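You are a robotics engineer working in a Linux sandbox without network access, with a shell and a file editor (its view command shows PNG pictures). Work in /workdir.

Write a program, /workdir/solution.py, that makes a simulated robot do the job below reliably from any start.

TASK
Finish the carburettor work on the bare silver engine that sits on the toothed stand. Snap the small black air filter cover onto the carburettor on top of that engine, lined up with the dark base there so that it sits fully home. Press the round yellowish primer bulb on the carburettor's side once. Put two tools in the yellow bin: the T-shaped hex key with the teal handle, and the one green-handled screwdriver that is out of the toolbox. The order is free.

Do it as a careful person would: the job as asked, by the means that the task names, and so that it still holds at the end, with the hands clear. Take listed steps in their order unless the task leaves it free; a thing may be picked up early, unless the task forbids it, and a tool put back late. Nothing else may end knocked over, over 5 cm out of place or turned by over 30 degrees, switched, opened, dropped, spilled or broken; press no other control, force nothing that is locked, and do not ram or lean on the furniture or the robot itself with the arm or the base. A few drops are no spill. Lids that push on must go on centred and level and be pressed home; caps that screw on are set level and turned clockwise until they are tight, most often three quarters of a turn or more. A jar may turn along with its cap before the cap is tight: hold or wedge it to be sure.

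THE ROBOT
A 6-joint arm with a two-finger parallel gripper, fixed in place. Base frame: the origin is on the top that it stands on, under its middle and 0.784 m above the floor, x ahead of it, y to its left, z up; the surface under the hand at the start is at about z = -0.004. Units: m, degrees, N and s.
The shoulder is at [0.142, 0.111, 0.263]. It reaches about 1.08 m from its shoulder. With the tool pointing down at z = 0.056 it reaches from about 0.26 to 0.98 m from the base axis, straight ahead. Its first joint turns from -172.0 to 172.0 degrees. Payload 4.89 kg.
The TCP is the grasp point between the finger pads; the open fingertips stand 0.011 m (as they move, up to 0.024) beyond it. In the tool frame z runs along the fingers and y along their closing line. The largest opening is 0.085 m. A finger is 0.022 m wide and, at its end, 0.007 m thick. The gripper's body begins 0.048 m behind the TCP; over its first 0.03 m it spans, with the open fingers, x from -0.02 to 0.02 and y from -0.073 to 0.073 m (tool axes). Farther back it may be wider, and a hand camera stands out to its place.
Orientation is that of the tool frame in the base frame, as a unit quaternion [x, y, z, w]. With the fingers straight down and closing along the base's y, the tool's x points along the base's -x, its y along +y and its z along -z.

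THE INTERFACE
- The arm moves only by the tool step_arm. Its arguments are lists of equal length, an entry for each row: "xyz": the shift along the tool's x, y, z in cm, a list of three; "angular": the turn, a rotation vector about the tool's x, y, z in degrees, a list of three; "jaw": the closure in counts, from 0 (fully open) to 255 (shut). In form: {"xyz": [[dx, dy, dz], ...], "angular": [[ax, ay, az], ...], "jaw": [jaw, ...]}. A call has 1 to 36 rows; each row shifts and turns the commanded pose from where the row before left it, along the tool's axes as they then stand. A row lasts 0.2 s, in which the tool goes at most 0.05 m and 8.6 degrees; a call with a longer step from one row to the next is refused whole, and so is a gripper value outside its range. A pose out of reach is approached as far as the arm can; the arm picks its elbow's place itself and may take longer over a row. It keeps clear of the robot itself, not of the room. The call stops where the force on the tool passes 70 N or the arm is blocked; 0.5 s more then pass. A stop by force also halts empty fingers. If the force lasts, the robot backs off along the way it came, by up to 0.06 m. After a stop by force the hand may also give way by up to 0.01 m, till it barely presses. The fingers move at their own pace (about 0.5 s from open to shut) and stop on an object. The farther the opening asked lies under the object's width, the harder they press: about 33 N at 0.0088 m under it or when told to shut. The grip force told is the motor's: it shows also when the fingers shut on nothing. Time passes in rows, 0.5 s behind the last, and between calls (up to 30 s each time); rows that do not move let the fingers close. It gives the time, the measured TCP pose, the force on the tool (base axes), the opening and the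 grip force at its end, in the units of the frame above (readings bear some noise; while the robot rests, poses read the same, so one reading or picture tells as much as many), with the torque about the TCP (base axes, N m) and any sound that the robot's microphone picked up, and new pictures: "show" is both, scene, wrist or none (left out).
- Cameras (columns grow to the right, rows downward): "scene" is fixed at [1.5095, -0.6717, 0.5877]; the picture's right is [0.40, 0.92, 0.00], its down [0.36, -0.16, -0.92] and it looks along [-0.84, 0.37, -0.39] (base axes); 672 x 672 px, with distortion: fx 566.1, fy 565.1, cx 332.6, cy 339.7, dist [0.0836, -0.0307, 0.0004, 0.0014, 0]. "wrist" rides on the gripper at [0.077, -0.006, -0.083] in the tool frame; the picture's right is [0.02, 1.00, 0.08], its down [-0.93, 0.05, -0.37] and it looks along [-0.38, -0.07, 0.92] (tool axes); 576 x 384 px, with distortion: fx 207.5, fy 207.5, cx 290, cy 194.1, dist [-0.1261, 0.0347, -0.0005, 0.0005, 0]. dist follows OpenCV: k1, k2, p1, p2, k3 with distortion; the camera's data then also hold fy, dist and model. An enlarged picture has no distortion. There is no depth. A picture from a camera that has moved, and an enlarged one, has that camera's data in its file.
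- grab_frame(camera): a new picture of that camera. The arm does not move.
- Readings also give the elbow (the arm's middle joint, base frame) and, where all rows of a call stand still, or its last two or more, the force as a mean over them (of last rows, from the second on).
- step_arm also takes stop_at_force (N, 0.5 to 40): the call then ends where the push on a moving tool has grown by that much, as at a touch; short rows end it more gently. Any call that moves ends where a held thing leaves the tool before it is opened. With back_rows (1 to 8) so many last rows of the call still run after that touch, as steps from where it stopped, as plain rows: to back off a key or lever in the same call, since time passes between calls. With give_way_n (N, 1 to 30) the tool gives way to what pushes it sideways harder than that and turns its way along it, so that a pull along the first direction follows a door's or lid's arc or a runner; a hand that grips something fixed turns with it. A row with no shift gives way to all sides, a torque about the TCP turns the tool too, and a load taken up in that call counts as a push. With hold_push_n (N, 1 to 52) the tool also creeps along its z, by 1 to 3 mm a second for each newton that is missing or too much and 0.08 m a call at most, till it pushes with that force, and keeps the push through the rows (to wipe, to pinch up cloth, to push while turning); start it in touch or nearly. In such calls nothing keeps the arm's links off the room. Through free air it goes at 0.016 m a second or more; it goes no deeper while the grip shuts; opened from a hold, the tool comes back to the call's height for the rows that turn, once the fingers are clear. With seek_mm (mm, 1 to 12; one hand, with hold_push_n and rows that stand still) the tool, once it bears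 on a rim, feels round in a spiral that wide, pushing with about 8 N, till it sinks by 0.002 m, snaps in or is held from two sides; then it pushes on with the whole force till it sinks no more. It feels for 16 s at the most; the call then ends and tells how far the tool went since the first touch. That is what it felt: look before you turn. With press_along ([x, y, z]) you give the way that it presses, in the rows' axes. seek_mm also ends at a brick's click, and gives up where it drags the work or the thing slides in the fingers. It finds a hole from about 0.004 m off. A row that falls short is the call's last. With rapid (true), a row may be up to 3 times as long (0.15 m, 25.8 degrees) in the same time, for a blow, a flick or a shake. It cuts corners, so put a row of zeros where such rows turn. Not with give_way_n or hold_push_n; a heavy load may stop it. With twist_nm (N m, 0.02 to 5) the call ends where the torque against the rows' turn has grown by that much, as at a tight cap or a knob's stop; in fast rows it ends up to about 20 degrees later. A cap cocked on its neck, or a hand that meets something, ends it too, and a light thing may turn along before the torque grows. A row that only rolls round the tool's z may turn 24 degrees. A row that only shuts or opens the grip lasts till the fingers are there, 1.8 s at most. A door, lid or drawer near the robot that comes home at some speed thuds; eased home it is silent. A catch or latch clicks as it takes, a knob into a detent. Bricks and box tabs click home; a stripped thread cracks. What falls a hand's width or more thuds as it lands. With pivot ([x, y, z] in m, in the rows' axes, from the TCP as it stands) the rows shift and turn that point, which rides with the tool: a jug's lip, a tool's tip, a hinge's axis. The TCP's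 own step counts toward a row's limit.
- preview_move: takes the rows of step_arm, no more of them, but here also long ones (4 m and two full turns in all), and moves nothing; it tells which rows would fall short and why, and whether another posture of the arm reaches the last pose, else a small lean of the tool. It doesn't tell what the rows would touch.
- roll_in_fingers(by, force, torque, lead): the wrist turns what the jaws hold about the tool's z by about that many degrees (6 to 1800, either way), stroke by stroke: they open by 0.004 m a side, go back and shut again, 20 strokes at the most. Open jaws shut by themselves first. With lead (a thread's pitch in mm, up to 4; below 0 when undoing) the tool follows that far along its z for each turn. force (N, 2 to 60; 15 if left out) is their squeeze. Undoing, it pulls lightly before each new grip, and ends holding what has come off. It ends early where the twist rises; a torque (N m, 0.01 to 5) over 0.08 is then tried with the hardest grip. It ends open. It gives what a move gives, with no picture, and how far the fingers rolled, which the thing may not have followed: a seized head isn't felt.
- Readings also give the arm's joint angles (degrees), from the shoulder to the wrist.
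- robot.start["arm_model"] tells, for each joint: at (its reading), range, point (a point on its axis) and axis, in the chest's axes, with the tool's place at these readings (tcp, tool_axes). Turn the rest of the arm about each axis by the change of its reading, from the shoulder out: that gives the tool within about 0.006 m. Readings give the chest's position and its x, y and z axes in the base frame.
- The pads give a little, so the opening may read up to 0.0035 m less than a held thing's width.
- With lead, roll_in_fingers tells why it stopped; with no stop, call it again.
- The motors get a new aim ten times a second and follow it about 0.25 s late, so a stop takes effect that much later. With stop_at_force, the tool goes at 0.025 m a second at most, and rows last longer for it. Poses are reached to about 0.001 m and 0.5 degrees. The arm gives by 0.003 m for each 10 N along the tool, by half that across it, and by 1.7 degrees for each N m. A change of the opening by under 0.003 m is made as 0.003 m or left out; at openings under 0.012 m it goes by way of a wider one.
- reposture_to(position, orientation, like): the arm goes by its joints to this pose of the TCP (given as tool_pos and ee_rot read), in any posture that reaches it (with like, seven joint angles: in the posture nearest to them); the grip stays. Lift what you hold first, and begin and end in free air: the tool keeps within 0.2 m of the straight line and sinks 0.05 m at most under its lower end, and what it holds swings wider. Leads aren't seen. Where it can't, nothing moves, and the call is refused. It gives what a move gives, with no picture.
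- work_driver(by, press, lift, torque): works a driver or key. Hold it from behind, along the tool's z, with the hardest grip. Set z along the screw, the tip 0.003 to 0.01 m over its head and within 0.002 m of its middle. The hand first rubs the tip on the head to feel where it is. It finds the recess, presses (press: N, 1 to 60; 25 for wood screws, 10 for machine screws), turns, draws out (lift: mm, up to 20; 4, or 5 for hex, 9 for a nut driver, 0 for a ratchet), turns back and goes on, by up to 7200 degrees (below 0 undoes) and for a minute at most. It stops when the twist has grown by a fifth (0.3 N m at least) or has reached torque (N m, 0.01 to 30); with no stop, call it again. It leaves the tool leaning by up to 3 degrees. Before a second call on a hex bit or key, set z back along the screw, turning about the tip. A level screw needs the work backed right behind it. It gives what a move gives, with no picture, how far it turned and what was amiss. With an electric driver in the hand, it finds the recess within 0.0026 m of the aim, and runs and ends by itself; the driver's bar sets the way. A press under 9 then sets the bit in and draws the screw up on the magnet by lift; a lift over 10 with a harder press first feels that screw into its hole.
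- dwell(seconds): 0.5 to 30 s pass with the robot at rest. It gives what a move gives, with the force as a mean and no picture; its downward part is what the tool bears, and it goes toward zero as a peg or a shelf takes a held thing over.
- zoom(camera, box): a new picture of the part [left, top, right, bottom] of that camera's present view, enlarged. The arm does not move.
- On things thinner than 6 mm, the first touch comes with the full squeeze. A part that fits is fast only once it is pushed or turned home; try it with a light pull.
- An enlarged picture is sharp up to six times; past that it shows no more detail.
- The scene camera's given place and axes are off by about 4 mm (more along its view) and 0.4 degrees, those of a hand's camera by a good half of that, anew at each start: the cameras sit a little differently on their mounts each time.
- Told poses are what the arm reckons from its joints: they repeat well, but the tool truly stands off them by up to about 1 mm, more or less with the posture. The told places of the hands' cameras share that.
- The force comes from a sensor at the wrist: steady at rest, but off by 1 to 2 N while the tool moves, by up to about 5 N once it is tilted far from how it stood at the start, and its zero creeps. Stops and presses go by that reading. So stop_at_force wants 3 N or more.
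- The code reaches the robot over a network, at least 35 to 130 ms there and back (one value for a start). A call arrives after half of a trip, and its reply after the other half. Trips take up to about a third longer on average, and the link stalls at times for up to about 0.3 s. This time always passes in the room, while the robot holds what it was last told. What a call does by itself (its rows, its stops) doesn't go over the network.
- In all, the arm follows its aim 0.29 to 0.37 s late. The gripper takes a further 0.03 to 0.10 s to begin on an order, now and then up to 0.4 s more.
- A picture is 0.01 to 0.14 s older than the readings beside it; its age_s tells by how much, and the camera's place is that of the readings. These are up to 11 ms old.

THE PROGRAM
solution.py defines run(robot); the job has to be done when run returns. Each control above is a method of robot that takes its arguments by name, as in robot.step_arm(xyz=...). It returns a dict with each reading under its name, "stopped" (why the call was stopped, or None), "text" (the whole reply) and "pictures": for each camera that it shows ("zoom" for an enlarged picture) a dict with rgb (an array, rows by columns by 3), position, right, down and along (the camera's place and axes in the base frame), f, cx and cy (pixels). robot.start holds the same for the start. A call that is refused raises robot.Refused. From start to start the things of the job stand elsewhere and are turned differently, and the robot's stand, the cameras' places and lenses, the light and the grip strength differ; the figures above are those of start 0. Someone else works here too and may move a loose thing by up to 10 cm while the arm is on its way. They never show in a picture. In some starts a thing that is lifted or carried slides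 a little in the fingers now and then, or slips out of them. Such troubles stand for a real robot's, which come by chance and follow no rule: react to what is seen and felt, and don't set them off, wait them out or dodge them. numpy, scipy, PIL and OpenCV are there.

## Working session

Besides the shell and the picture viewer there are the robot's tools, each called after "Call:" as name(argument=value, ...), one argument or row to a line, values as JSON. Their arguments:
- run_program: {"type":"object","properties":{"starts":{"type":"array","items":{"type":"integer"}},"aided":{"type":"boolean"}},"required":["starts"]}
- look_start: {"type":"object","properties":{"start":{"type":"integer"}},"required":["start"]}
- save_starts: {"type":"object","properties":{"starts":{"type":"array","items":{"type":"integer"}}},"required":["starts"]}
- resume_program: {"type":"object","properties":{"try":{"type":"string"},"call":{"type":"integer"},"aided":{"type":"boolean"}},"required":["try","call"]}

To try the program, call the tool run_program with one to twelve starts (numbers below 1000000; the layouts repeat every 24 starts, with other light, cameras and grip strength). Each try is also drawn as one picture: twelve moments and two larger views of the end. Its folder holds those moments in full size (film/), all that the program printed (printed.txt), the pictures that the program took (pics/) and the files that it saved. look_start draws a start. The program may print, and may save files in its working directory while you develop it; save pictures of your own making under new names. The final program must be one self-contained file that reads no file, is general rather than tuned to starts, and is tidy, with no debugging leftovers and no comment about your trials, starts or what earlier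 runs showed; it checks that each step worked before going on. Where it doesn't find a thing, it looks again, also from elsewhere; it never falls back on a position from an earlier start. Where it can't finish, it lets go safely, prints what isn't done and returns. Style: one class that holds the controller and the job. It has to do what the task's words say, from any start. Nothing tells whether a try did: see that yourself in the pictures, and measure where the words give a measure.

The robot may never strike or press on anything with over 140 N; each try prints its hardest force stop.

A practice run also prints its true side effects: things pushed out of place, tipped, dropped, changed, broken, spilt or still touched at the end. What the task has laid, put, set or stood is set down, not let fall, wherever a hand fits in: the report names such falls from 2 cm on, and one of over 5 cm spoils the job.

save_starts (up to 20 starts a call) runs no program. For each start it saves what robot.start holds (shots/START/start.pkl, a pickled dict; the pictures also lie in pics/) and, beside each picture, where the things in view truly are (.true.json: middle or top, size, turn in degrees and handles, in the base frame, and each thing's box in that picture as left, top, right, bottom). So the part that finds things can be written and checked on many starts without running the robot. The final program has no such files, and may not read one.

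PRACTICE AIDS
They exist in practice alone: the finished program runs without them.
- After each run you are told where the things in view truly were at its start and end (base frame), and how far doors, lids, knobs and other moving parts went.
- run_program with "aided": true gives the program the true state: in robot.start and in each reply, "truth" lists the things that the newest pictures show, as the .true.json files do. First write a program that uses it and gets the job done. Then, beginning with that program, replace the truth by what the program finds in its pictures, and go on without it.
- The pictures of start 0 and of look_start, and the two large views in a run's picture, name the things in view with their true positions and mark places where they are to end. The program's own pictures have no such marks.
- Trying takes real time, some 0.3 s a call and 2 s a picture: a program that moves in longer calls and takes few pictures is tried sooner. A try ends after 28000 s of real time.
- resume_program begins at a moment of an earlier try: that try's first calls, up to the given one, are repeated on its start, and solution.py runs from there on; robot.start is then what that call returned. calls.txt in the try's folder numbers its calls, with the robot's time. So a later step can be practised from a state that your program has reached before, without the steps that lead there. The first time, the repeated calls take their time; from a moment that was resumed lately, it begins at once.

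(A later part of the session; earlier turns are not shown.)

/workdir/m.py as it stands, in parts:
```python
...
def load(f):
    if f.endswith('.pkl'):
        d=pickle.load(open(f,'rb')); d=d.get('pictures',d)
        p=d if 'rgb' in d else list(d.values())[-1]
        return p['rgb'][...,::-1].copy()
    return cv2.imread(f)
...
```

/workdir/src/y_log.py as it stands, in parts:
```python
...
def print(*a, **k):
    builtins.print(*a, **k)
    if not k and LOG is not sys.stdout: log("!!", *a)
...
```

View /workdir/runs/019_start2/film.png

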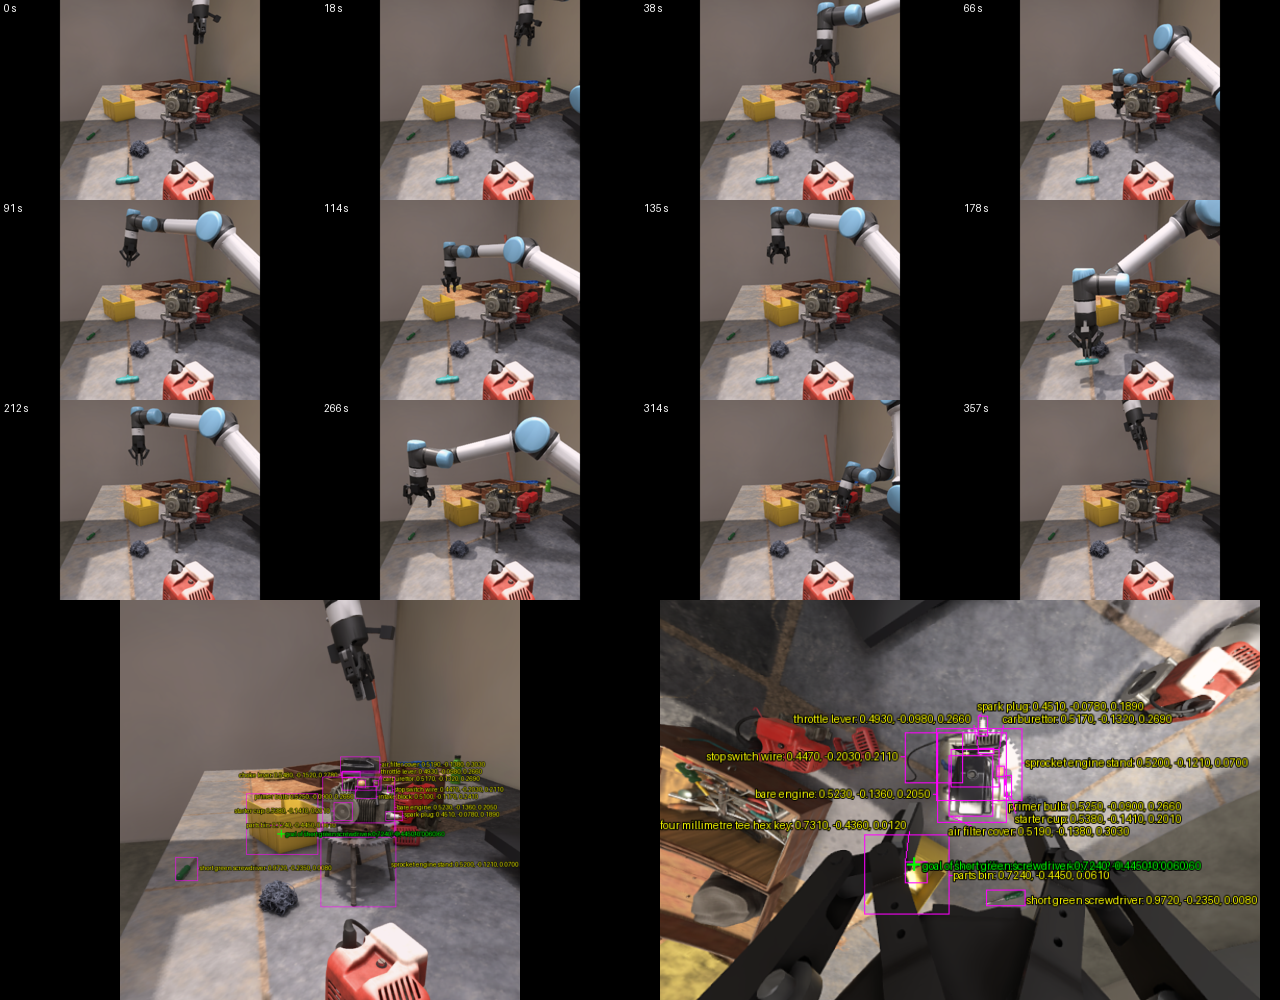

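Call:
run_program(
  starts=[9,10,11,12,13,14,15,16],
  aided=true,
)

```text
start 9: the program ran to its end; ended at 316 s after 168 calls; force stops 0; side effects: none; picture: runs/020_start9/film.png
truly, at the start (base frame, m): carburettor middle [0.52, -0.189, 0.266], turned 57.0 degrees; primer bulb middle [0.531, -0.149, 0.263], slid to -0.0 (shut 0.0, open 0.006); four millimetre tee hex key middle [0.791, 0.285, 0.005], turned 177.0 degrees; parts bin middle [0.819, -0.438, 0.055], turned 159.0 degrees; short green screwdriver middle [0.875, -0.051, 0.005], turned -68.0 degrees; right carburettor screw middle [0.509, -0.162, 0.263], turned 57.0 degrees; throttle lever middle [0.499, -0.154, 0.263], turned to -0.0 degrees (shut 0.0, open 60.0); left carburettor screw middle [0.519, -0.189, 0.263], turned 57.0 degrees; choke lever middle [0.549, -0.212, 0.275], turned to 0.0 degrees (shut 0.0, open 40.0); intake block middle [0.514, -0.175, 0.238], turned 57.0 degrees; spark plug middle [0.459, -0.131, 0.187], turned 57.0 degrees; starter cup middle [0.541, -0.202, 0.199], turned to 0.0 degrees (shut 0.0, open 360.0); bare engine middle [0.526, -0.196, 0.202], turned 57.0 degrees; stop switch wire middle [0.444, -0.255, 0.209]; sprocket engine stand middle [0.524, -0.18, 0.067], turned 92.0 degrees; ignition lead middle [0.621, 0.226, 0.128]
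truly, at the end (base frame, m): carburettor middle [0.518, -0.19, 0.266], turned 56.0 degrees; primer bulb middle [0.531, -0.149, 0.263], slid to -0.0 (shut 0.0, open 0.006); four millimetre tee hex key middle [0.805, -0.43, 0.009], turned 98.0 degrees; parts bin middle [0.819, -0.438, 0.055], turned 159.0 degrees; short green screwdriver middle [0.826, -0.412, 0.009], turned 109.0 degrees; air filter cover middle [0.52, -0.196, 0.3], turned -124.0 degrees; choke lever middle [0.548, -0.213, 0.275], turned to 0.0 degrees (shut 0.0, open 40.0); throttle lever middle [0.498, -0.154, 0.263], turned to -0.0 degrees (shut 0.0, open 60.0); intake block middle [0.514, -0.175, 0.238], turned 57.0 degrees; starter cup middle [0.541, -0.202, 0.199], turned to -0.0 degrees (shut 0.0, open 360.0); bare engine middle [0.526, -0.196, 0.202], turned 57.0 degrees; stop switch wire middle [0.444, -0.255, 0.209]; spark plug middle [0.459, -0.131, 0.187], turned 57.0 degrees; sprocket engine stand middle [0.524, -0.18, 0.067], turned 92.0 degrees
truly, parts that move: primer bulb slides from 0 (shut) to 6 (open) mm: -0 at the start, -0 to 5.3 on the way, -0 at the end; throttle lever turns from 0 (shut) to 60 (open) degrees: -0 at the start, -0 to -0 on the way, -0 at the end; choke lever turns from 0 (shut) to 40 (open) degrees: 0 at the start, 0 to 0 on the way, 0 at the end; starter cup turns from 0 (shut) to 360 (open) degrees: 0 at the start, 0 to 0 on the way, -0 at the end
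Trying again: the bin is no longer where it was.

start 10: the program crashed; ended at 0 s after 0 calls; force stops 0; side effects: none; picture: runs/020_start10/film.png
truly, at the start (base frame, m): carburettor middle [0.419, -0.61, 0.268], turned -122.0 degrees; primer bulb middle [0.408, -0.651, 0.264], slid to -0.0 (shut 0.0, open 0.006); four millimetre tee hex key middle [0.174, -1.061, 0.007], turned -55.0 degrees; parts bin middle [0.068, -0.503, 0.057], turned -7.0 degrees; short green screwdriver middle [0.183, -0.482, 0.007], turned -99.0 degrees
truly, at the end (base frame, m): carburettor middle [0.419, -0.61, 0.268], turned -122.0 degrees; primer bulb middle [0.408, -0.651, 0.264], slid to -0.0 (shut 0.0, open 0.006); four millimetre tee hex key middle [0.174, -1.061, 0.007], turned -55.0 degrees; parts bin middle [0.068, -0.503, 0.057], turned -7.0 degrees; short green screwdriver middle [0.183, -0.482, 0.007], turned -99.0 degrees
truly, parts that move: primer bulb slides from 0 (shut) to 6 (open) mm: -0 at the start, -0 to -0 on the way, -0 at the end
Traceback (most recent call last):
  File "solution.py", line 1287, in go
    main(r)
    ~~~~^^^
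  File "solution.py", line 1293, in run
    CarburettorJob(robot).run()
    ~~~~~~~~~~~~~~~~~~~~~~~~~^^
  File "solution.py", line 1250, in run
    if self.attempt(self.get_bearings):
       ~~~~~~~~~~~~^^^^^^^^^^^^^^^^^^^
  File "solution.py", line 1235, in attempt
    step()
    ~~~~^^
  File "solution.py", line 1078, in get_bearings
    self.table += np.median([height for height in self.ground(self.pos, 0.4) if abs(height) < 0.03] or [0])
                                                  ~~~~~~~~~~~^^^^^^^^^^^^^^^
  File "solution.py", line 791, in ground
    return np.hstack([scan.points[apart(scan.points, spot) < radius, 2] - self.table for scan in scans or self.scans])
           ~~~~~~~~~^^^^^^^^^^^^^^^^^^^^^^^^^^^^^^^^^^^^^^^^^^^^^^^^^^^^^^^^^^^^^^^^^^^^^^^^^^^^^^^^^^^^^^^^^^^^^^^^^^
ValueError: need at least one array to concatenate

start 11: the program ran to its end; ended at 406 s after 246 calls; force stops 0; side effects: parts bin was pushed out of place; picture: runs/020_start11/film.png
truly, at the start (base frame, m): carburettor middle [0.522, -0.199, 0.261], turned 58.0 degrees; primer bulb middle [0.533, -0.158, 0.258], slid to -0.0 (shut 0.0, open 0.006); four millimetre tee hex key middle [0.813, 0.165, 0.0], turned 179.0 degrees; parts bin middle [0.889, -0.508, 0.049], turned -23.0 degrees; short green screwdriver middle [0.914, -0.257, 0.0], turned 31.0 degrees; stop switch wire middle [0.448, -0.267, 0.204]; left carburettor screw middle [0.522, -0.198, 0.258], turned 58.0 degrees; throttle lever middle [0.5, -0.164, 0.258], turned to -0.0 degrees (shut 0.0, open 60.0); choke lever middle [0.552, -0.221, 0.27], turned to 0.0 degrees (shut 0.0, open 40.0); red engine cover screw middle [0.241, -0.556, 0.126], turned 35.0 degrees; intake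 block middle [0.516, -0.184, 0.233], turned 58.0 degrees; spark plug boot middle [0.21, -0.594, 0.152], turned 35.0 degrees; ignition lead middle [0.17, -0.573, 0.134]; engine cover middle [0.248, -0.554, 0.094], turned 35.0 degrees; red stop wire middle [0.163, -0.557, 0.118]; bare engine middle [0.529, -0.205, 0.197], turned 58.0 degrees
truly, at the end (base frame, m): carburettor middle [0.521, -0.199, 0.261], turned 58.0 degrees; primer bulb middle [0.532, -0.158, 0.258], slid to -0.0 (shut 0.0, open 0.006); four millimetre tee hex key middle [0.762, -0.425, 0.004], turned 98.0 degrees; parts bin middle [0.77, -0.439, 0.049], turned -22.0 degrees; short green screwdriver middle [0.914, -0.257, 0.0], turned 31.0 degrees; air filter cover middle [0.522, -0.206, 0.295], turned -122.0 degrees; choke lever middle [0.551, -0.222, 0.27], turned to 0.0 degrees (shut 0.0, open 40.0); throttle lever middle [0.499, -0.164, 0.258], turned to -0.0 degrees (shut 0.0, open 60.0); intake block middle [0.516, -0.185, 0.233], turned 58.0 degrees; starter cup middle [0.543, -0.211, 0.194], turned to 0.0 degrees (shut 0.0, open 360.0); stop switch wire middle [0.448, -0.267, 0.204]; bare engine middle [0.528, -0.205, 0.197], turned 58.0 degrees; spark plug middle [0.46, -0.142, 0.182], turned 58.0 degrees; sprocket engine stand middle [0.527, -0.19, 0.062], turned 93.0 degrees
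truly, parts that move: primer bulb slides from 0 (shut) to 6 (open) mm: -0 at the start, -0 to 5.4 on the way, -0 at the end; throttle lever turns from 0 (shut) to 60 (open) degrees: -0 at the start, -0 to -0 on the way, -0 at the end; choke lever turns from 0 (shut) to 40 (open) degrees: 0 at the start, 0 to 0 on the way, 0 at the end; starter cup turns from 0 (shut) to 360 (open) degrees: 0 at the start, 0 to 0 on the way, 0 at the end; red pliers handle turns from 0 (shut) to 32 (open) degrees: 0 at the start, 0 to 0 on the way, 0 at the end
Trying again: the fingers met something over the screwdriver.
Trying again: the fingers met something over the screwdriver.
Trying again: the fingers met something over the screwdriver.
Trying again: the fingers met something over the screwdriver.
Trying again: the fingers met something over the screwdriver.
Trying again: the fingers met something over the screwdriver.
Trying again: the yellow bin cannot be moved from where it is.
Trying again: the yellow bin cannot be moved from where it is.
Trying again: the yellow bin cannot be moved from where it is.
Trying again: the yellow bin cannot be moved from where it is.
Trying again: the yellow bin cannot be moved from where it is.
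Trying again: the yellow bin cannot be moved from where it is.
Not done: putting the screwdriver into the bin.
Not done: putting the bin back.

start 12: the program ran to its end; ended at 272 s after 147 calls; force stops 0; side effects: none; picture: runs/020_start12/film.png
truly, at the start (base frame, m): carburettor middle [0.849, -0.231, 0.261], turned -78.0 degrees; primer bulb middle [0.87, -0.268, 0.258], slid to -0.0 (shut 0.0, open 0.006); four millimetre tee hex key middle [0.757, -0.697, 0.0], turned 76.0 degrees; parts bin middle [0.306, -0.284, 0.052], turned 124.0 degrees; short green screwdriver middle [0.696, -0.485, 0.0], turned 132.0 degrees; choke lever middle [0.812, -0.236, 0.27], turned to 0.0 degrees (shut 0.0, open 40.0); starter cup middle [0.825, -0.237, 0.194], turned to 0.0 degrees (shut 0.0, open 360.0); stop switch wire middle [0.855, -0.131, 0.204]
truly, at the end (base frame, m): carburettor middle [0.85, -0.229, 0.261], turned -79.0 degrees; primer bulb middle [0.87, -0.266, 0.258], slid to -0.0 (shut 0.0, open 0.006); parts bin middle [0.306, -0.284, 0.052], turned 124.0 degrees; air filter cover middle [0.845, -0.226, 0.295], turned 102.0 degrees; choke lever middle [0.813, -0.234, 0.27], turned to 0.0 degrees (shut 0.0, open 40.0); throttle lever middle [0.89, -0.24, 0.258], turned to -0.0 degrees (shut 0.0, open 60.0); intake block middle [0.864, -0.236, 0.233], turned -77.0 degrees; starter cup middle [0.826, -0.236, 0.194], turned to -0.0 degrees (shut 0.0, open 360.0); bare engine middle [0.841, -0.231, 0.197], turned -77.0 degrees; stop switch wire middle [0.855, -0.13, 0.204]; spark plug middle [0.934, -0.227, 0.182], turned -77.0 degrees; sprocket engine stand middle [0.852, -0.241, 0.062], turned -43.0 degrees
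truly, parts that move: primer bulb slides from 0 (shut) to 6 (open) mm: -0 at the start, -0 to 6 on the way, -0 at the end; choke lever turns from 0 (shut) to 40 (open) degrees: 0 at the start, 0 to 0 on the way, 0 at the end; starter cup turns from 0 (shut) to 360 (open) degrees: 0 at the start, 0 to 0 on the way, -0 at the end; throttle lever turns from 0 (shut) to 60 (open) degrees: -0 at the start, -0 to -0 on the way, -0 at the end; red pliers handle turns from 0 (shut) to 32 (open) degrees: 0 at the start, 0 to 0 on the way, 0 at the end

start 13: the program ran to its end; ended at 343 s after 197 calls; force stops 0; side effects: none; picture: runs/020_start13/film.png
truly, at the start (base frame, m): carburettor middle [0.863, 0.365, 0.264], turned -37.0 degrees; primer bulb middle [0.903, 0.35, 0.261], slid to -0.0 (shut 0.0, open 0.006); four millimetre tee hex key middle [1.064, -0.073, 0.003], turned 80.0 degrees; parts bin middle [0.515, -0.047, 0.06], turned -99.0 degrees; short green screwdriver middle [0.737, -0.056, 0.003], turned 37.0 degrees
truly, at the end (base frame, m): carburettor middle [0.864, 0.366, 0.264], turned -38.0 degrees; primer bulb middle [0.904, 0.351, 0.261], slid to -0.0 (shut 0.0, open 0.006); parts bin middle [0.515, -0.047, 0.06], turned -99.0 degrees; air filter cover middle [0.858, 0.365, 0.298], turned 141.0 degrees; throttle lever middle [0.901, 0.384, 0.261], turned to -0.0 degrees (shut 0.0, open 60.0); choke lever middle [0.839, 0.339, 0.273], turned to 0.0 degrees (shut 0.0, open 40.0); intake block middle [0.878, 0.37, 0.236], turned -38.0 degrees; starter cup middle [0.848, 0.345, 0.197], turned to -0.0 degrees (shut 0.0, open 360.0); bare engine middle [0.856, 0.359, 0.2], turned -37.0 degrees; stop switch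 wire middle [0.803, 0.445, 0.207]; spark plug middle [0.925, 0.421, 0.185], turned -37.0 degrees; sprocket engine stand middle [0.871, 0.36, 0.065], turned -2.0 degrees; oily cotton rag middle [0.918, 0.147, 0.009]
truly, parts that move: primer bulb slides from 0 (shut) to 6 (open) mm: -0 at the start, -0 to 4.9 on the way, -0 at the end; choke lever turns from 0 (shut) to 40 (open) degrees: 0 at the start, 0 to 0 on the way, 0 at the end; throttle lever turns from 0 (shut) to 60 (open) degrees: -0 at the start, -0 to -0 on the way, -0 at the end; starter cup turns from 0 (shut) to 360 (open) degrees: 0 at the start, 0 to 0 on the way, -0 at the end
Trying again: the bin is no longer where it was.
Trying again: the bin is no longer where it was.
Trying again: the bin is no longer where it was.

start 14: the program ran to its end; ended at 330 s after 180 calls; force stops 0; side effects: none; picture: runs/020_start14/film.png
truly, at the start (base frame, m): carburettor middle [0.491, -0.226, 0.26], turned 58.0 degrees; primer bulb middle [0.502, -0.185, 0.257], slid to -0.0 (shut 0.0, open 0.006); four millimetre tee hex key middle [0.674, -0.015, -0.001], turned 54.0 degrees; parts bin middle [0.788, -0.42, 0.051], turned 39.0 degrees; short green screwdriver middle [0.828, -0.158, -0.001], turned 9.0 degrees; right carburettor screw middle [0.479, -0.198, 0.257], turned 58.0 degrees; choke lever middle [0.521, -0.248, 0.269], turned to 0.0 degrees (shut 0.0, open 40.0); left carburettor screw middle [0.491, -0.225, 0.257], turned 58.0 degrees; throttle lever middle [0.47, -0.191, 0.257], turned to -0.0 degrees (shut 0.0, open 60.0); intake block middle [0.485, -0.211, 0.232], turned 58.0 degrees; starter cup middle [0.512, -0.238, 0.193], turned to 0.0 degrees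 (shut 0.0, open 360.0); bare engine middle [0.497, -0.232, 0.196], turned 58.0 degrees; spark plug middle [0.429, -0.168, 0.181], turned 58.0 degrees; stop switch wire middle [0.417, -0.293, 0.203]; sprocket engine stand middle [0.495, -0.217, 0.061], turned 93.0 degrees
truly, at the end (base frame, m): carburettor middle [0.49, -0.224, 0.26], turned 57.0 degrees; primer bulb middle [0.502, -0.183, 0.257], slid to -0.0 (shut 0.0, open 0.006); four millimetre tee hex key middle [0.796, -0.431, 0.003], turned -71.0 degrees; parts bin middle [0.788, -0.42, 0.051], turned 39.0 degrees; air filter cover middle [0.492, -0.23, 0.294], turned -123.0 degrees; choke lever middle [0.52, -0.246, 0.269], turned to 0.0 degrees (shut 0.0, open 40.0); throttle lever middle [0.469, -0.188, 0.257], turned to -0.0 degrees (shut 0.0, open 60.0); intake block middle [0.485, -0.211, 0.232], turned 58.0 degrees; starter cup middle [0.512, -0.238, 0.193], turned to 0.0 degrees (shut 0.0, open 360.0); bare engine middle [0.497, -0.232, 0.196], turned 58.0 degrees; stop switch wire middle [0.417, -0.293, 0.203]; spark plug middle [0.429, -0.168, 0.181], turned 58.0 degrees; sprocket engine stand middle [0.495, -0.217, 0.061], turned 93.0 degrees
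truly, parts that move: primer bulb slides from 0 (shut) to 6 (open) mm: -0 at the start, -0 to 5 on the way, -0 at the end; choke lever turns from 0 (shut) to 40 (open) degrees: 0 at the start, 0 to 0 on the way, 0 at the end; throttle lever turns from 0 (shut) to 60 (open) degrees: -0 at the start, -0 to -0 on the way, -0 at the end; starter cup turns from 0 (shut) to 360 (open) degrees: 0 at the start, 0 to 0 on the way, 0 at the end
Trying again: the air filter cover is no longer where it was.
Trying again: the air filter cover is no longer where it was.

start 15: the program ran to its end; ended at 291 s after 160 calls; force stops 0; side effects: none; picture: runs/020_start15/film.png
truly, at the start (base frame, m): carburettor middle [0.883, -0.198, 0.268], turned -74.0 degrees; primer bulb middle [0.907, -0.233, 0.265], slid to -0.0 (shut 0.0, open 0.006); four millimetre tee hex key middle [0.812, -0.657, 0.008], turned 77.0 degrees; parts bin middle [0.395, -0.303, 0.061], turned -128.0 degrees; short green screwdriver middle [0.674, -0.484, 0.007], turned 142.0 degrees
truly, at the end (base frame, m): carburettor middle [0.883, -0.198, 0.268], turned -73.0 degrees; primer bulb middle [0.907, -0.233, 0.265], slid to -0.0 (shut 0.0, open 0.006); parts bin middle [0.392, -0.305, 0.061], turned -128.0 degrees; air filter cover middle [0.877, -0.195, 0.303], turned 106.0 degrees; choke lever middle [0.847, -0.206, 0.278], turned to 0.0 degrees (shut 0.0, open 40.0); throttle lever middle [0.923, -0.205, 0.265], turned to -0.0 degrees (shut 0.0, open 60.0); intake block middle [0.898, -0.203, 0.24], turned -74.0 degrees; starter cup middle [0.86, -0.205, 0.201], turned to 0.0 degrees (shut 0.0, open 360.0); bare engine middle [0.875, -0.198, 0.204], turned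 -74.0 degrees; stop switch wire middle [0.883, -0.097, 0.211]; spark plug middle [0.967, -0.19, 0.189], turned -74.0 degrees; sprocket engine stand middle [0.887, -0.207, 0.069], turned -39.0 degrees; oily cotton rag middle [0.798, -0.406, 0.013]
truly, parts that move: primer bulb slides from 0 (shut) to 6 (open) mm: -0 at the start, -0 to 5.4 on the way, -0 at the end; choke lever turns from 0 (shut) to 40 (open) degrees: 0 at the start, 0 to 0 on the way, 0 at the end; throttle lever turns from 0 (shut) to 60 (open) degrees: -0 at the start, -0 to -0 on the way, -0 at the end; starter cup turns from 0 (shut) to 360 (open) degrees: 0 at the start, 0 to 0 on the way, 0 at the end

start 16: the program ran to its end; ended at 254 s after 147 calls; force stops 0; side effects: none; picture: runs/020_start16/film.png
truly, at the start (base frame, m): carburettor middle [0.427, -0.193, 0.263], turned 55.0 degrees; primer bulb middle [0.44, -0.152, 0.26], slid to -0.0 (shut 0.0, open 0.006); four millimetre tee hex key middle [0.468, 0.133, 0.003], turned 107.0 degrees; parts bin middle [0.674, -0.38, 0.053], turned -156.0 degrees; short green screwdriver middle [0.657, 0.003, 0.002], turned -57.0 degrees; right carburettor screw middle [0.417, -0.164, 0.26], turned 55.0 degrees; throttle lever middle [0.408, -0.156, 0.26], turned to -0.0 degrees (shut 0.0, open 60.0); choke lever middle [0.456, -0.217, 0.272], turned to 0.0 degrees (shut 0.0, open 40.0); left carburettor screw middle [0.427, -0.192, 0.26], turned 55.0 degrees; intake block middle [0.422, -0.178, 0.235], turned 55.0 degrees; starter cup middle [0.448, -0.206, 0.196], turned to 0.0 degrees (shut 0.0, open 360.0); bare engine middle [0.433, -0.199, 0.199], turned 55.0 degrees; spark plug middle [0.369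, -0.132, 0.184], turned 55.0 degrees; stop switch wire middle [0.349, -0.256, 0.206]; sprocket engine stand middle [0.432, -0.184, 0.064], turned 90.0 degrees; ignition lead middle [0.544, 0.219, 0.125]
truly, at the end (base frame, m): carburettor middle [0.427, -0.194, 0.263], turned 55.0 degrees; primer bulb middle [0.441, -0.154, 0.26], slid to -0.0 (shut 0.0, open 0.006); four millimetre tee hex key middle [0.657, -0.376, 0.006], turned 144.0 degrees; parts bin middle [0.674, -0.38, 0.053], turned -156.0 degrees; short green screwdriver middle [0.663, -0.325, 0.006], turned -36.0 degrees; air filter cover middle [0.429, -0.2, 0.297], turned -126.0 degrees; choke lever middle [0.456, -0.218, 0.272], turned to 0.0 degrees (shut 0.0, open 40.0); intake block middle [0.422, -0.178, 0.235], turned 55.0 degrees; starter cup middle [0.448, -0.206, 0.196], turned to 0.0 degrees (shut 0.0, open 360.0); bare engine middle [0.433, -0.199, 0.199], turned 55.0 degrees; stop switch wire middle [0.349, -0.256, 0.206]; sprocket engine stand middle [0.432, -0.184, 0.064], turned 90.0 degrees
truly, parts that move: primer bulb slides from 0 (shut) to 6 (open) mm: -0 at the start, -0 to 5.4 on the way, -0 at the end; throttle lever turns from 0 (shut) to 60 (open) degrees: -0 at the start, -0 to -0 on the way, -0 at the end; choke lever turns from 0 (shut) to 40 (open) degrees: 0 at the start, 0 to 0 on the way, 0 at the end; starter cup turns from 0 (shut) to 360 (open) degrees: 0 at the start, 0 to 0 on the way, 0 at the end
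```

Call:
run_program(
  starts=[17,19,20,21,22],
  aided=true,
)

```text
start 17: the program crashed; ended at 227 s after 133 calls; force stops 0; side effects: filter cover is still touched; picture: runs/021_start17/film.png
truly, at the start (base frame, m): carburettor middle [0.853, -0.359, 0.267], turned -82.0 degrees; primer bulb middle [0.87, -0.398, 0.264], slid to -0.0 (shut 0.0, open 0.006); four millimetre tee hex key middle [0.787, -0.715, 0.006], turned -70.0 degrees; parts bin middle [0.344, -0.193, 0.06], turned 152.0 degrees; short green screwdriver middle [0.539, -0.562, 0.006], turned -159.0 degrees; choke lever middle [0.815, -0.361, 0.276], turned to 0.0 degrees (shut 0.0, open 40.0); stop switch wire middle [0.867, -0.26, 0.209]; starter cup middle [0.828, -0.363, 0.199], turned to 0.0 degrees (shut 0.0, open 360.0); intake block middle [0.866, -0.367, 0.239], turned -82.0 degrees; bare engine middle [0.844, -0.359, 0.203], turned -82.0 degrees; wire brush middle [0.633, 0.136, 0.079], turned 126.0 degrees
truly, at the end (base frame, m): carburettor middle [0.853, -0.358, 0.267], turned -83.0 degrees; primer bulb middle [0.871, -0.397, 0.264], slid to -0.0 (shut 0.0, open 0.006); parts bin middle [0.344, -0.193, 0.06], turned 152.0 degrees; air filter cover middle [0.854, -0.152, 0.081], turned -45.0 degrees; slotted cylinder cover middle [0.854, -0.03, 0.024], turned -69.0 degrees; sprocket engine stand middle [0.855, -0.369, 0.068], turned -47.0 degrees; bare engine middle [0.844, -0.359, 0.203], turned -82.0 degrees; starter cup middle [0.828, -0.363, 0.199], turned to -0.0 degrees (shut 0.0, open 360.0); engine cover middle [0.84, 0.089, 0.1], turned -105.0 degrees; intake block middle [0.866, -0.366, 0.239], turned -82.0 degrees; red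 engine middle [0.852, 0.106, 0.06], turned -105.0 degrees; choke lever middle [0.816, -0.36, 0.276], turned to 0.0 degrees (shut 0.0, open 40.0); spark plug boot middle [0.844, 0.144, 0.158], turned -105.0 degrees; oily cotton rag middle [0.737, -0.552, 0.012]; short tee spanner middle [0.669, 0.264, 0.087], turned 71.0 degrees
truly, parts that move: primer bulb slides from 0 (shut) to 6 (open) mm: -0 at the start, -0 to 4.7 on the way, -0 at the end; choke lever turns from 0 (shut) to 40 (open) degrees: 0 at the start, 0 to 0 on the way, 0 at the end; starter cup turns from 0 (shut) to 360 (open) degrees: 0 at the start, 0 to 0 on the way, -0 at the end; toolbox lid turns from 0 (shut) to 180 (open) degrees: 180 at the start, 180 to 180 on the way, 180 at the end; throttle lever turns from 0 (shut) to 60 (open) degrees: -0 at the start, -0 to -0 on the way, -0 at the end
Traceback (most recent call last):
  File "solution.py", line 1287, in go
    main(r)
    ~~~~^^^
  File "solution.py", line 1293, in run
    CarburettorJob(robot).run()
    ~~~~~~~~~~~~~~~~~~~~~~~~~^^
  File "solution.py", line 1251, in run
    steps = {name: step for name, step in steps.items() if not self.attempt(step)}
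                                                               ~~~~~~~~~~~~^^^^^^
  File "solution.py", line 1235, in attempt
    step()
    ~~~~^^
  File "solution.py", line 1197, in fit_cover
    seen = self.locate(BASE, base, 0.02) if self.look_at(base, 0.16, heading(rot[:, 0])) else None
                                            ~~~~~~~~~~~~^^^^^^^^^^^^^^^^^^^^^^^^^^^^^^^^
  File "solution.py", line 715, in look_at
    if self.route(self.joints(pos[best], rot[best])) is not None:
       ~~~~~~~~~~^^^^^^^^^^^^^^^^^^^^^^^^^^^^^^^^^^^
  File "solution.py", line 632, in route
    q = along_line(np.array(way) * JOINT_SWEEP, 0.012) / JOINT_SWEEP
        ~~~~~~~~~~^^^^^^^^^^^^^^^^^^^^^^^^^^^^^^^^^^^^
  File "solution.py", line 52, in along_line
    at = np.linspace(0, run[-1], max(2, int(run[-1] / step) + 1))
                                        ~~~^^^^^^^^^^^^^^^^
ValueError: cannot convert float NaN to integer

start 19: the program crashed; ended at 254 s after 134 calls; force stops 0; side effects: filter cover is still touched; picture: runs/021_start19/film.png
truly, at the start (base frame, m): carburettor middle [0.842, -0.295, 0.266], turned -82.0 degrees; primer bulb middle [0.859, -0.334, 0.262], slid to -0.0 (shut 0.0, open 0.006); four millimetre tee hex key middle [0.73, -0.694, 0.005], turned 80.0 degrees; parts bin middle [0.314, -0.307, 0.06], turned -91.0 degrees; short green screwdriver middle [0.512, -0.565, 0.005], turned 88.0 degrees
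truly, at the end (base frame, m): carburettor middle [0.842, -0.294, 0.266], turned -83.0 degrees; primer bulb middle [0.859, -0.332, 0.262], slid to -0.0 (shut 0.0, open 0.006); parts bin middle [0.314, -0.307, 0.06], turned -91.0 degrees; air filter cover middle [0.843, -0.093, 0.08], turned -42.0 degrees; slotted cylinder cover middle [0.828, 0.03, 0.022], turned -66.0 degrees; stop switch wire middle [0.856, -0.196, 0.208]; sprocket engine stand middle [0.844, -0.305, 0.066], turned -47.0 degrees; bare engine middle [0.833, -0.294, 0.201], turned -82.0 degrees; starter cup middle [0.817, -0.299, 0.198], turned to 0.0 degrees (shut 0.0, open 360.0); spark plug middle [0.926, -0.3, 0.186], turned -82.0 degrees; intake block middle [0.855, -0.302, 0.237], turned -82.0 degrees; left carburettor screw middle [0.842, -0.295, 0.262], turned -82.0 degrees; choke lever middle [0.804, -0.296, 0.275], turned to 0.0 degrees (shut 0.0, open 40.0); throttle lever middle [0.88, -0.307, 0.262], turned to -0.0 degrees (shut 0.0, open 60.0); right carburettor screw middle [0.868, -0.308, 0.262], turned -82.0 degrees; oily cotton rag middle [0.726, -0.488, 0.011]
truly, parts that move: primer bulb slides from 0 (shut) to 6 (open) mm: -0 at the start, -0 to 5.2 on the way, -0 at the end; choke lever turns from 0 (shut) to 40 (open) degrees: 0 at the start, 0 to 0 on the way, 0 at the end; throttle lever turns from 0 (shut) to 60 (open) degrees: -0 at the start, -0 to -0 on the way, -0 at the end; starter cup turns from 0 (shut) to 360 (open) degrees: -0 at the start, -0 to -0 on the way, 0 at the end
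Traceback (most recent call last):
  File "solution.py", line 1287, in go
    main(r)
    ~~~~^^^
  File "solution.py", line 1293, in run
    CarburettorJob(robot).run()
    ~~~~~~~~~~~~~~~~~~~~~~~~~^^
  File "solution.py", line 1251, in run
    steps = {name: step for name, step in steps.items() if not self.attempt(step)}
                                                               ~~~~~~~~~~~~^^^^^^
  File "solution.py", line 1235, in attempt
    step()
    ~~~~^^
  File "solution.py", line 1197, in fit_cover
    seen = self.locate(BASE, base, 0.02) if self.look_at(base, 0.16, heading(rot[:, 0])) else None
                                            ~~~~~~~~~~~~^^^^^^^^^^^^^^^^^^^^^^^^^^^^^^^^
  File "solution.py", line 715, in look_at
    if self.route(self.joints(pos[best], rot[best])) is not None:
       ~~~~~~~~~~^^^^^^^^^^^^^^^^^^^^^^^^^^^^^^^^^^^
  File "solution.py", line 632, in route
    q = along_line(np.array(way) * JOINT_SWEEP, 0.012) / JOINT_SWEEP
        ~~~~~~~~~~^^^^^^^^^^^^^^^^^^^^^^^^^^^^^^^^^^^^
  File "solution.py", line 52, in along_line
    at = np.linspace(0, run[-1], max(2, int(run[-1] / step) + 1))
                                        ~~~^^^^^^^^^^^^^^^^
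ValueError: cannot convert float NaN to integer

start 20: the program crashed; ended at 242 s after 135 calls; force stops 0; side effects: parts bin was pushed out of place; filter cover is still touched; picture: runs/021_start20/film.png
truly, at the start (base frame, m): carburettor middle [0.851, -0.231, 0.269], turned -75.0 degrees; primer bulb middle [0.874, -0.267, 0.266], slid to -0.0 (shut 0.0, open 0.006); four millimetre tee hex key middle [0.717, -0.617, 0.009], turned -44.0 degrees; parts bin middle [0.467, -0.394, 0.061], turned -68.0 degrees; short green screwdriver middle [0.71, -0.3, 0.008], turned -58.0 degrees; choke lever middle [0.814, -0.238, 0.278], turned to 0.0 degrees (shut 0.0, open 40.0); stop switch wire middle [0.851, -0.131, 0.212]; tin lid middle [0.542, 0.207, 0.095], turned -25.0 degrees
truly, at the end (base frame, m): carburettor middle [0.851, -0.23, 0.269], turned -75.0 degrees; primer bulb middle [0.873, -0.265, 0.266], slid to -0.0 (shut 0.0, open 0.006); parts bin middle [0.398, -0.386, 0.061], turned -69.0 degrees; short green screwdriver middle [0.348, -0.379, 0.012], turned 52.0 degrees; air filter cover middle [0.826, -0.03, 0.082], turned -42.0 degrees; slotted cylinder cover middle [0.803, 0.095, 0.026], turned -60.0 degrees; stop switch wire middle [0.851, -0.131, 0.212]; sprocket engine stand middle [0.854, -0.24, 0.07], turned -40.0 degrees; bare engine middle [0.842, -0.231, 0.205], turned -75.0 degrees; starter cup middle [0.827, -0.238, 0.202], turned to 0.0 degrees (shut 0.0, open 360.0); engine cover middle [0.777, 0.211, 0.102], turned -98.0 degrees; intake block middle [0.865, -0.236, 0.241], turned -74.0 degrees; red engine middle [0.787, 0.23, 0.062], turned -98.0 degrees; choke lever middle [0.814, -0.236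, 0.278], turned to 0.0 degrees (shut 0.0, open 40.0); spark plug boot middle [0.773, 0.267, 0.161], turned -98.0 degrees; ignition lead middle [0.816, 0.282, 0.142]
truly, parts that move: primer bulb slides from 0 (shut) to 6 (open) mm: -0 at the start, -0 to 4.8 on the way, -0 at the end; choke lever turns from 0 (shut) to 40 (open) degrees: 0 at the start, 0 to 0 on the way, 0 at the end; starter cup turns from 0 (shut) to 360 (open) degrees: 0 at the start, 0 to 0 on the way, 0 at the end; throttle lever turns from 0 (shut) to 60 (open) degrees: -0 at the start, -0 to -0 on the way, -0 at the end; teal pliers handle turns from 0 (shut) to 32 (open) degrees: -0 at the start, -0 to -0 on the way, -0 at the end; red pliers handle turns from 0 (shut) to 32 (open) degrees: 0 at the start, 0 to 0 on the way, 0 at the end
Trying again: the bin is no longer where it was.
Traceback (most recent call last):
  File "solution.py", line 1287, in go
    main(r)
    ~~~~^^^
  File "solution.py", line 1293, in run
    CarburettorJob(robot).run()
    ~~~~~~~~~~~~~~~~~~~~~~~~~^^
  File "solution.py", line 1251, in run
    steps = {name: step for name, step in steps.items() if not self.attempt(step)}
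                                                               ~~~~~~~~~~~~^^^^^^
  File "solution.py", line 1235, in attempt
    step()
    ~~~~^^
  File "solution.py", line 1197, in fit_cover
    seen = self.locate(BASE, base, 0.02) if self.look_at(base, 0.16, heading(rot[:, 0])) else None
                                            ~~~~~~~~~~~~^^^^^^^^^^^^^^^^^^^^^^^^^^^^^^^^
  File "solution.py", line 715, in look_at
    if self.route(self.joints(pos[best], rot[best])) is not None:
       ~~~~~~~~~~^^^^^^^^^^^^^^^^^^^^^^^^^^^^^^^^^^^
  File "solution.py", line 632, in route
    q = along_line(np.array(way) * JOINT_SWEEP, 0.012) / JOINT_SWEEP
        ~~~~~~~~~~^^^^^^^^^^^^^^^^^^^^^^^^^^^^^^^^^^^^
  File "solution.py", line 52, in along_line
    at = np.linspace(0, run[-1], max(2, int(run[-1] / step) + 1))
                                        ~~~^^^^^^^^^^^^^^^^
ValueError: cannot convert float NaN to integer

start 21: the program ran to its end; ended at 1703 s after 1144 calls; force stops 0; side effects: none; picture: runs/021_start21/film.png
truly, at the start (base frame, m): carburettor middle [0.478, -0.271, 0.269], turned 48.0 degrees; primer bulb middle [0.496, -0.233, 0.266], slid to -0.0 (shut 0.0, open 0.006); four millimetre tee hex key middle [0.768, -0.031, 0.009], turned 171.0 degrees; parts bin middle [0.749, -0.719, 0.063], turned -54.0 degrees; short green screwdriver middle [0.678, -0.344, 0.008], turned -139.0 degrees; choke lever middle [0.504, -0.298, 0.278], turned to 0.0 degrees (shut 0.0, open 40.0); intake block middle [0.475, -0.256, 0.241], turned 48.0 degrees; starter cup middle [0.497, -0.287, 0.202], turned to 0.0 degrees (shut 0.0, open 360.0); bare engine middle [0.483, -0.278, 0.205], turned 48.0 degrees; ignition lead middle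 [0.64, 0.125, 0.131]; spark plug boot middle [0.675, 0.151, 0.153], turned 103.0 degrees; sprocket engine stand middle [0.484, -0.263, 0.07], turned 83.0 degrees; spare engine spark plug middle [0.677, 0.157, 0.132], turned 103.0 degrees; stop switch wire middle [0.394, -0.325, 0.212]; spare engine cover screw middle [0.651, 0.198, 0.137], turned 103.0 degrees; second engine cover middle [0.649, 0.211, 0.108], turned 103.0 degrees
truly, at the end (base frame, m): carburettor middle [0.477, -0.272, 0.269], turned 48.0 degrees; primer bulb middle [0.495, -0.233, 0.266], slid to -0.0 (shut 0.0, open 0.006); four millimetre tee hex key middle [0.885, 0.213, 0.009], turned 172.0 degrees; parts bin middle [0.749, -0.719, 0.063], turned -54.0 degrees; short green screwdriver middle [0.669, -0.532, 0.008], turned -140.0 degrees; air filter cover middle [0.477, -0.278, 0.303], turned -132.0 degrees; choke lever middle [0.502, -0.299, 0.278], turned to 0.0 degrees (shut 0.0, open 40.0); throttle lever middle [0.462, -0.234, 0.266], turned to -0.0 degrees (shut 0.0, open 60.0); intake block middle [0.475, -0.257, 0.241], turned 48.0 degrees; starter cup middle [0.497, -0.287, 0.202], turned to 0.0 degrees (shut 0.0, open 360.0); bare engine middle [0.483, -0.278, 0.205], turned 48.0 degrees; stop switch wire middle [0.394, -0.325, 0.212]; spark plug middle [0.427, -0.205, 0.19], turned 48.0 degrees; sprocket engine stand middle [0.484, -0.263, 0.07], turned 83.0 degrees
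truly, parts that move: primer bulb slides from 0 (shut) to 6 (open) mm: -0 at the start, -0 to 5.1 on the way, -0 at the end; choke lever turns from 0 (shut) to 40 (open) degrees: 0 at the start, 0 to 0 on the way, 0 at the end; starter cup turns from 0 (shut) to 360 (open) degrees: 0 at the start, 0 to 0 on the way, 0 at the end; throttle lever turns from 0 (shut) to 60 (open) degrees: -0 at the start, -0 to -0 on the way, -0 at the end; teal pliers handle turns from 0 (shut) to 32 (open) degrees: -0 at the start, -0 to -0 on the way, -0 at the end
Trying again: the yellow bin is no longer where it was.
Trying again: no way to bring the hex key to its place.
Trying again: no way to bring the hex key to its place.
Trying again: no way to bring the hex key to its place.
Trying again: no way to bring the hex key to its place.
Trying again: no way to bring the hex key to its place.
Trying again: no way to bring the screwdriver to its place.
Trying again: no way to bring the screwdriver to its place.
Trying again: no way to bring the screwdriver to its place.
Trying again: no way to bring the screwdriver to its place.
Trying again: no way to bring the screwdriver to its place.
Trying again: no way to bring the screwdriver to its place.
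Not done: putting the hex key into the bin.
Not done: putting the screwdriver into the bin.

start 22: the program ran to its end; ended at 1732 s after 1203 calls; force stops 0; side effects: none; picture: runs/021_start22/film.png
truly, at the start (base frame, m): carburettor middle [0.482, -0.22, 0.268], turned 54.0 degrees; primer bulb middle [0.496, -0.18, 0.264], slid to -0.0 (shut 0.0, open 0.006); four millimetre tee hex key middle [0.739, 0.027, 0.007], turned -10.0 degrees; parts bin middle [0.846, -0.695, 0.065], turned -57.0 degrees; short green screwdriver middle [0.877, -0.215, 0.006], turned -24.0 degrees; ignition lead middle [0.604, 0.19, 0.129]; spark plug boot middle [0.637, 0.218, 0.151], turned 109.0 degrees; throttle lever middle [0.463, -0.184, 0.264], turned to -0.0 degrees (shut 0.0, open 60.0); right carburettor screw middle [0.472, -0.192, 0.264], turned 54.0 degrees; spare engine spark plug middle [0.639, 0.225, 0.131], turned 109.0 degrees; second engine cover middle [0.606, 0.277, 0.106], turned 109.0 degrees; left carburettor screw middle [0.482, -0.22, 0.264], turned 54.0 degrees; spark plug middle [0.424, -0.159, 0.188], turned 54.0 degrees; intake block middle [0.477, -0.206, 0.239], turned 54.0 degrees; choke lever middle [0.51, -0.245, 0.277], turned to 0.0 degrees (shut 0.0, open 40.0); spare red engine middle [0.602, 0.264, 0.067], turned 109.0 degrees
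truly, at the end (base frame, m): carburettor middle [0.482, -0.22, 0.268], turned 54.0 degrees; primer bulb middle [0.495, -0.18, 0.264], slid to -0.0 (shut 0.0, open 0.006); four millimetre tee hex key middle [0.813, 0.405, 0.007], turned -18.0 degrees; parts bin middle [0.846, -0.695, 0.065], turned -57.0 degrees; short green screwdriver middle [0.86, 0.237, 0.006], turned -55.0 degrees; air filter cover middle [0.483, -0.226, 0.302], turned -127.0 degrees; choke lever middle [0.51, -0.244, 0.277], turned to 0.0 degrees (shut 0.0, open 40.0); right carburettor screw middle [0.472, -0.192, 0.264], turned 54.0 degrees; throttle lever middle [0.463, -0.183, 0.264], turned to -0.0 degrees (shut 0.0, open 60.0); intake block middle [0.477, -0.206, 0.239], turned 54.0 degrees; starter cup middle [0.502, -0.235, 0.2], turned to 0.0 degrees (shut 0.0, open 360.0); stop switch wire middle [0.403, -0.283, 0.21]; bare engine middle [0.488, -0.227, 0.203], turned 54.0 degrees; spark plug middle [0.424, -0.159, 0.188], turned 54.0 degrees; sprocket engine stand middle [0.487, -0.212, 0.068], turned 89.0 degrees
truly, parts that move: primer bulb slides from 0 (shut) to 6 (open) mm: -0 at the start, -0 to 5.5 on the way, -0 at the end; throttle lever turns from 0 (shut) to 60 (open) degrees: -0 at the start, -0 to -0 on the way, -0 at the end; choke lever turns from 0 (shut) to 40 (open) degrees: 0 at the start, 0 to 0 on the way, 0 at the end; starter cup turns from 0 (shut) to 360 (open) degrees: -0 at the start, -0 to -0 on the way, 0 at the end; teal pliers handle turns from 0 (shut) to 32 (open) degrees: -0 at the start, -0 to -0 on the way, -0 at the end
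Trying again: the yellow bin cannot be moved from where it is.
Trying again: no way to bring the hex key to its place.
Trying again: no way to bring the hex key to its place.
Trying again: no way to bring the hex key to its place.
Trying again: no way to bring the hex key to its place.
Trying again: no way to bring the hex key to its place.
Trying again: no way to bring the screwdriver to its place.
Trying again: no way to bring the screwdriver to its place.
Trying again: no way to bring the screwdriver to its place.
Trying again: no way to bring the screwdriver to its place.
Trying again: no way to bring the screwdriver to its place.
Trying again: no way to bring the screwdriver to its place.
Not done: putting the hex key into the bin.
Not done: putting the screwdriver into the bin.
```

```bash
cd /workdir && cat cv.py m.py; ls; ls runs | tr '\n' ' '; python -c "
from dev import *
for s in (0,10,18,23):
    st=pickle.load(open(f'shots/{s}/start.pkl','rb')); print(s,st['joint angles'],st['tool_pos'])
print(st['arm_model'])
"
```

```text
from dev import *
from rect import pic
MT=pickle.load(open('mounts.pkl','rb'))
def sym(d): return [(s*x,y,r) for x,y,r in d for s in (1,-1)]
def cover(p,marks=True):
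    O=np.array(sym([(p[0]-3,p[1]-3,3),(p[2]-3,p[3],3),(p[4]-4,-p[1]+4,4)]))
    base=np.vstack([loop(O,0),loop(O,p[5]-2),loop(O-[0,0,2],p[5])])
    blk=np.vstack([frame(-p[6],p[6],-p[1],p[1],3,p[10]),frame(-p[6],p[6],p[7],p[8],3,p[9]-2),frame(2-p[6],p[6]-2,p[7],p[8]-2,1,p[9])])
    return SimpleNamespace(solids=[base,blk],marks=edges([loop([(0,p[11],p[12])],p[13])]) if marks else np.zeros((0,2,3)))
p0=np.array([31,40.2,28.5,4,20,13,17.5,-21,40,25,15,-18.8,7.5,24])
def views():
  G=[]
  for s in MT:
    D=data(s); j=job(D); j.mount=MT[s]
    if 'cover' not in D: continue
    p=D['cover'][0]; c=p['truth']['air filter cover']; b=np.r_[c['centre'][:2],c['foot_top_z'][0],np.radians(c['yaw'])]
    V=[j.hand_view(p)]
    if s==0: V+=[j.hand_view(pic(f'runs/004_start0/k{k}.pkl')) for k in range(7)]
    G.append((s,V,b))
  return G
def show(v,sh,place,n=460,g=0.55):
    u=project(v,place(visible_edges(sh,v,place)[:,0])); lo=u.min(0)-15; sc=n/((u.max(0)+15-lo).max())
    im=cv2.warpAffine(v.rgb[...,::-1].copy(),np.array([[sc,0,-lo[0]*sc],[0,sc,-lo[1]*sc]]),(n,n),flags=cv2.INTER_CUBIC); im=(255*(im/255)**g).astype(np.uint8)
    for a in (u-lo)*sc: cv2.circle(im,tuple(np.round(a).astype(int)),1,(0,0,255),-1)
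    return im
if __name__=='__main__':
  G=views(); p=p0
  for it in range(2):
    T=[];ims=[]
    for s,V,b in G:
        x,m=fit_edges(V,cover(p,False),lambda q,x:placed(q,np.insert(x,2,b[2])),b[[0,1,3]],[1,1,25],[1.2,0.7,0.4]); x=np.insert(x,2,b[2])
        if it: print(s,((x-b)[:3]@about_z(b[3])*1000).round(1),np.degrees(x-b)[3].round(1),round(m,2))
        T+=[(v,edge_field(v.rgb,max(.7,0.0005*v.f/np.linalg.norm(v.pos-x[:3]))),x,3 if s==0 else 1) for v in V]
    def m(q):
        sh=cover(np.r_[q,p[11:]],False); return np.mean([w*edge_support(v,f,placed(visible_edges(sh,v,lambda a:placed(a,x)),x)).mean() for v,f,x,w in T])
    q,mm=climb(m,p[:11],0.8)
    r,m2=climb(lambda r:np.mean([edge_support(v,f,placed(edges([loop([(0,r[0],r[1])],r[2])],1),x)).mean() for v,f,x,w in T]),p[11:],0.5)
    p=np.r_[q,r]; print(p.round(1),mm,m2)
  mont([show(v,cover(p),lambda a:placed(a,x)) for v,f,x,w in T[:8]],'v/a.png',4)
import sys,cv2,numpy as np,pickle
def load(f):
    if f.endswith('.pkl'):
        d=pickle.load(open(f,'rb')); d=d.get('pictures',d)
        p=d if 'rgb' in d else list(d.values())[-1]
        return p['rgb'][...,::-1].copy()
    return cv2.imread(f)
def mont(ims,out,cols=2,size=None):
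    if size is None: size=(ims[0].shape[1],ims[0].shape[0])
    ims=[cv2.resize(i,size,interpolation=cv2.INTER_AREA) for i in ims]
    ims=[i if i.ndim==3 else cv2.cvtColor(i,cv2.COLOR_GRAY2BGR) for i in ims]
    while len(ims)%cols: ims.append(ims[0]*0)
    cv2.imwrite(out,np.vstack([np.hstack(ims[i:i+cols]) for i in range(0,len(ims),cols)]))
if __name__=='__main__':
    cols=int(sys.argv[1]); g=float(sys.argv[2]); ims=[]
    for f in sys.argv[3:]:
        i=load(f); i=(255*(i/255.)**g).astype(np.uint8); cv2.putText(i,f[-28:],(5,15),0,0.5,(0,255,255),1); ims.append(i)
    mont(ims,'/workdir/v/a.png',cols,None if cols<=3 else (1728//cols,1152//cols))
cv.py
dev.py
ed.py
explore_lib.py
lay.py
m.py
mk.sh
mont.py
mounts.pkl
pics
pl.pkl
pl.py
pl2.pkl
pl3.pkl
rect.py
rel.py
runs
shots
solution.py
src
st.py
start0
t.py
tr.py
trk.py
v
x1.py
x2.py
003_start0 004_start0 005_start0 006_start0 007_start0 008_start0 009_start0 011_start0 012_start0 012_start13 013_start1 013_start10 013_start16 013_start18 013_start2 013_start20 013_start21 013_start22 013_start23 013_start3 013_start5 013_start8 014_start16 015_start16 016_start0 016_start13 016_start16 016_start18 017_start18 018_start0 018_start1 018_start2 018_start3 018_start4 018_start5 019_start0 019_start2 019_start4 019_start6 019_start7 019_start8 020_start10 020_start11 020_start12 020_start13 020_start14 020_start15 020_start16 020_start9 021_start17 021_start19 021_start20 021_start21 021_start22 0 [-36.5, -17.2, 0.0, 99.5, 82.3, 90.0, -36.5] [0.4313, -0.1078, 0.4797]
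10 [-111.6, -3.6, 0.0, 81.9, 78.3, 90.0, -111.6] [0.0165, -0.474, 0.5247]
18 [-99.9, -5.8, 0.0, 86.7, 80.8, 90.0, -99.8] [0.116, -0.4601, 0.5057]
23 [-99.2, -3.0, 0.0, 82.5, 79.5, 90.0, -99.2] [0.1187, -0.4783, 0.5171]
{'at': [-99.17, -3.04, 0.0, 82.51, 79.47, 90.0, -99.16], 'range': [[-170.0, 170.0], [-95.0, 112.0], [0.0, 0.0], [2.0, 164.0], [-66.0, 273.0], [-170.0, 170.0], [-175.0, 175.0]], 'point': [[0.06, 0.0, 0.0], [0.1962, -0.022, 0.0], [0.1962, -0.022, 0.0], [0.0705, 0.0212, 0.4244], [0.0091, -0.3593, 0.4961], [0.1345, -0.3795, 0.4961], [0.1185, -0.4783, 0.3961]], 'axis': [[0.0, 0.0, 1.0], [0.9872, -0.1594, 0.0], [0.0, 0.0, 0.0], [0.9872, -0.1594, 0.0], [-0.9872, 0.1594, 0.0], [0.1594, 0.9872, 0.0], [0.0, 0.0, -1.0]], 'slides': [False, False, False, False, False, False, False], 'tcp': [0.1185, -0.4783, 0.254], 'tool_axes': [[-1.0, 0.0002, 0.0], [0.0002, 1.0, 0.0], [0.0, 0.0, -1.0]]}
```

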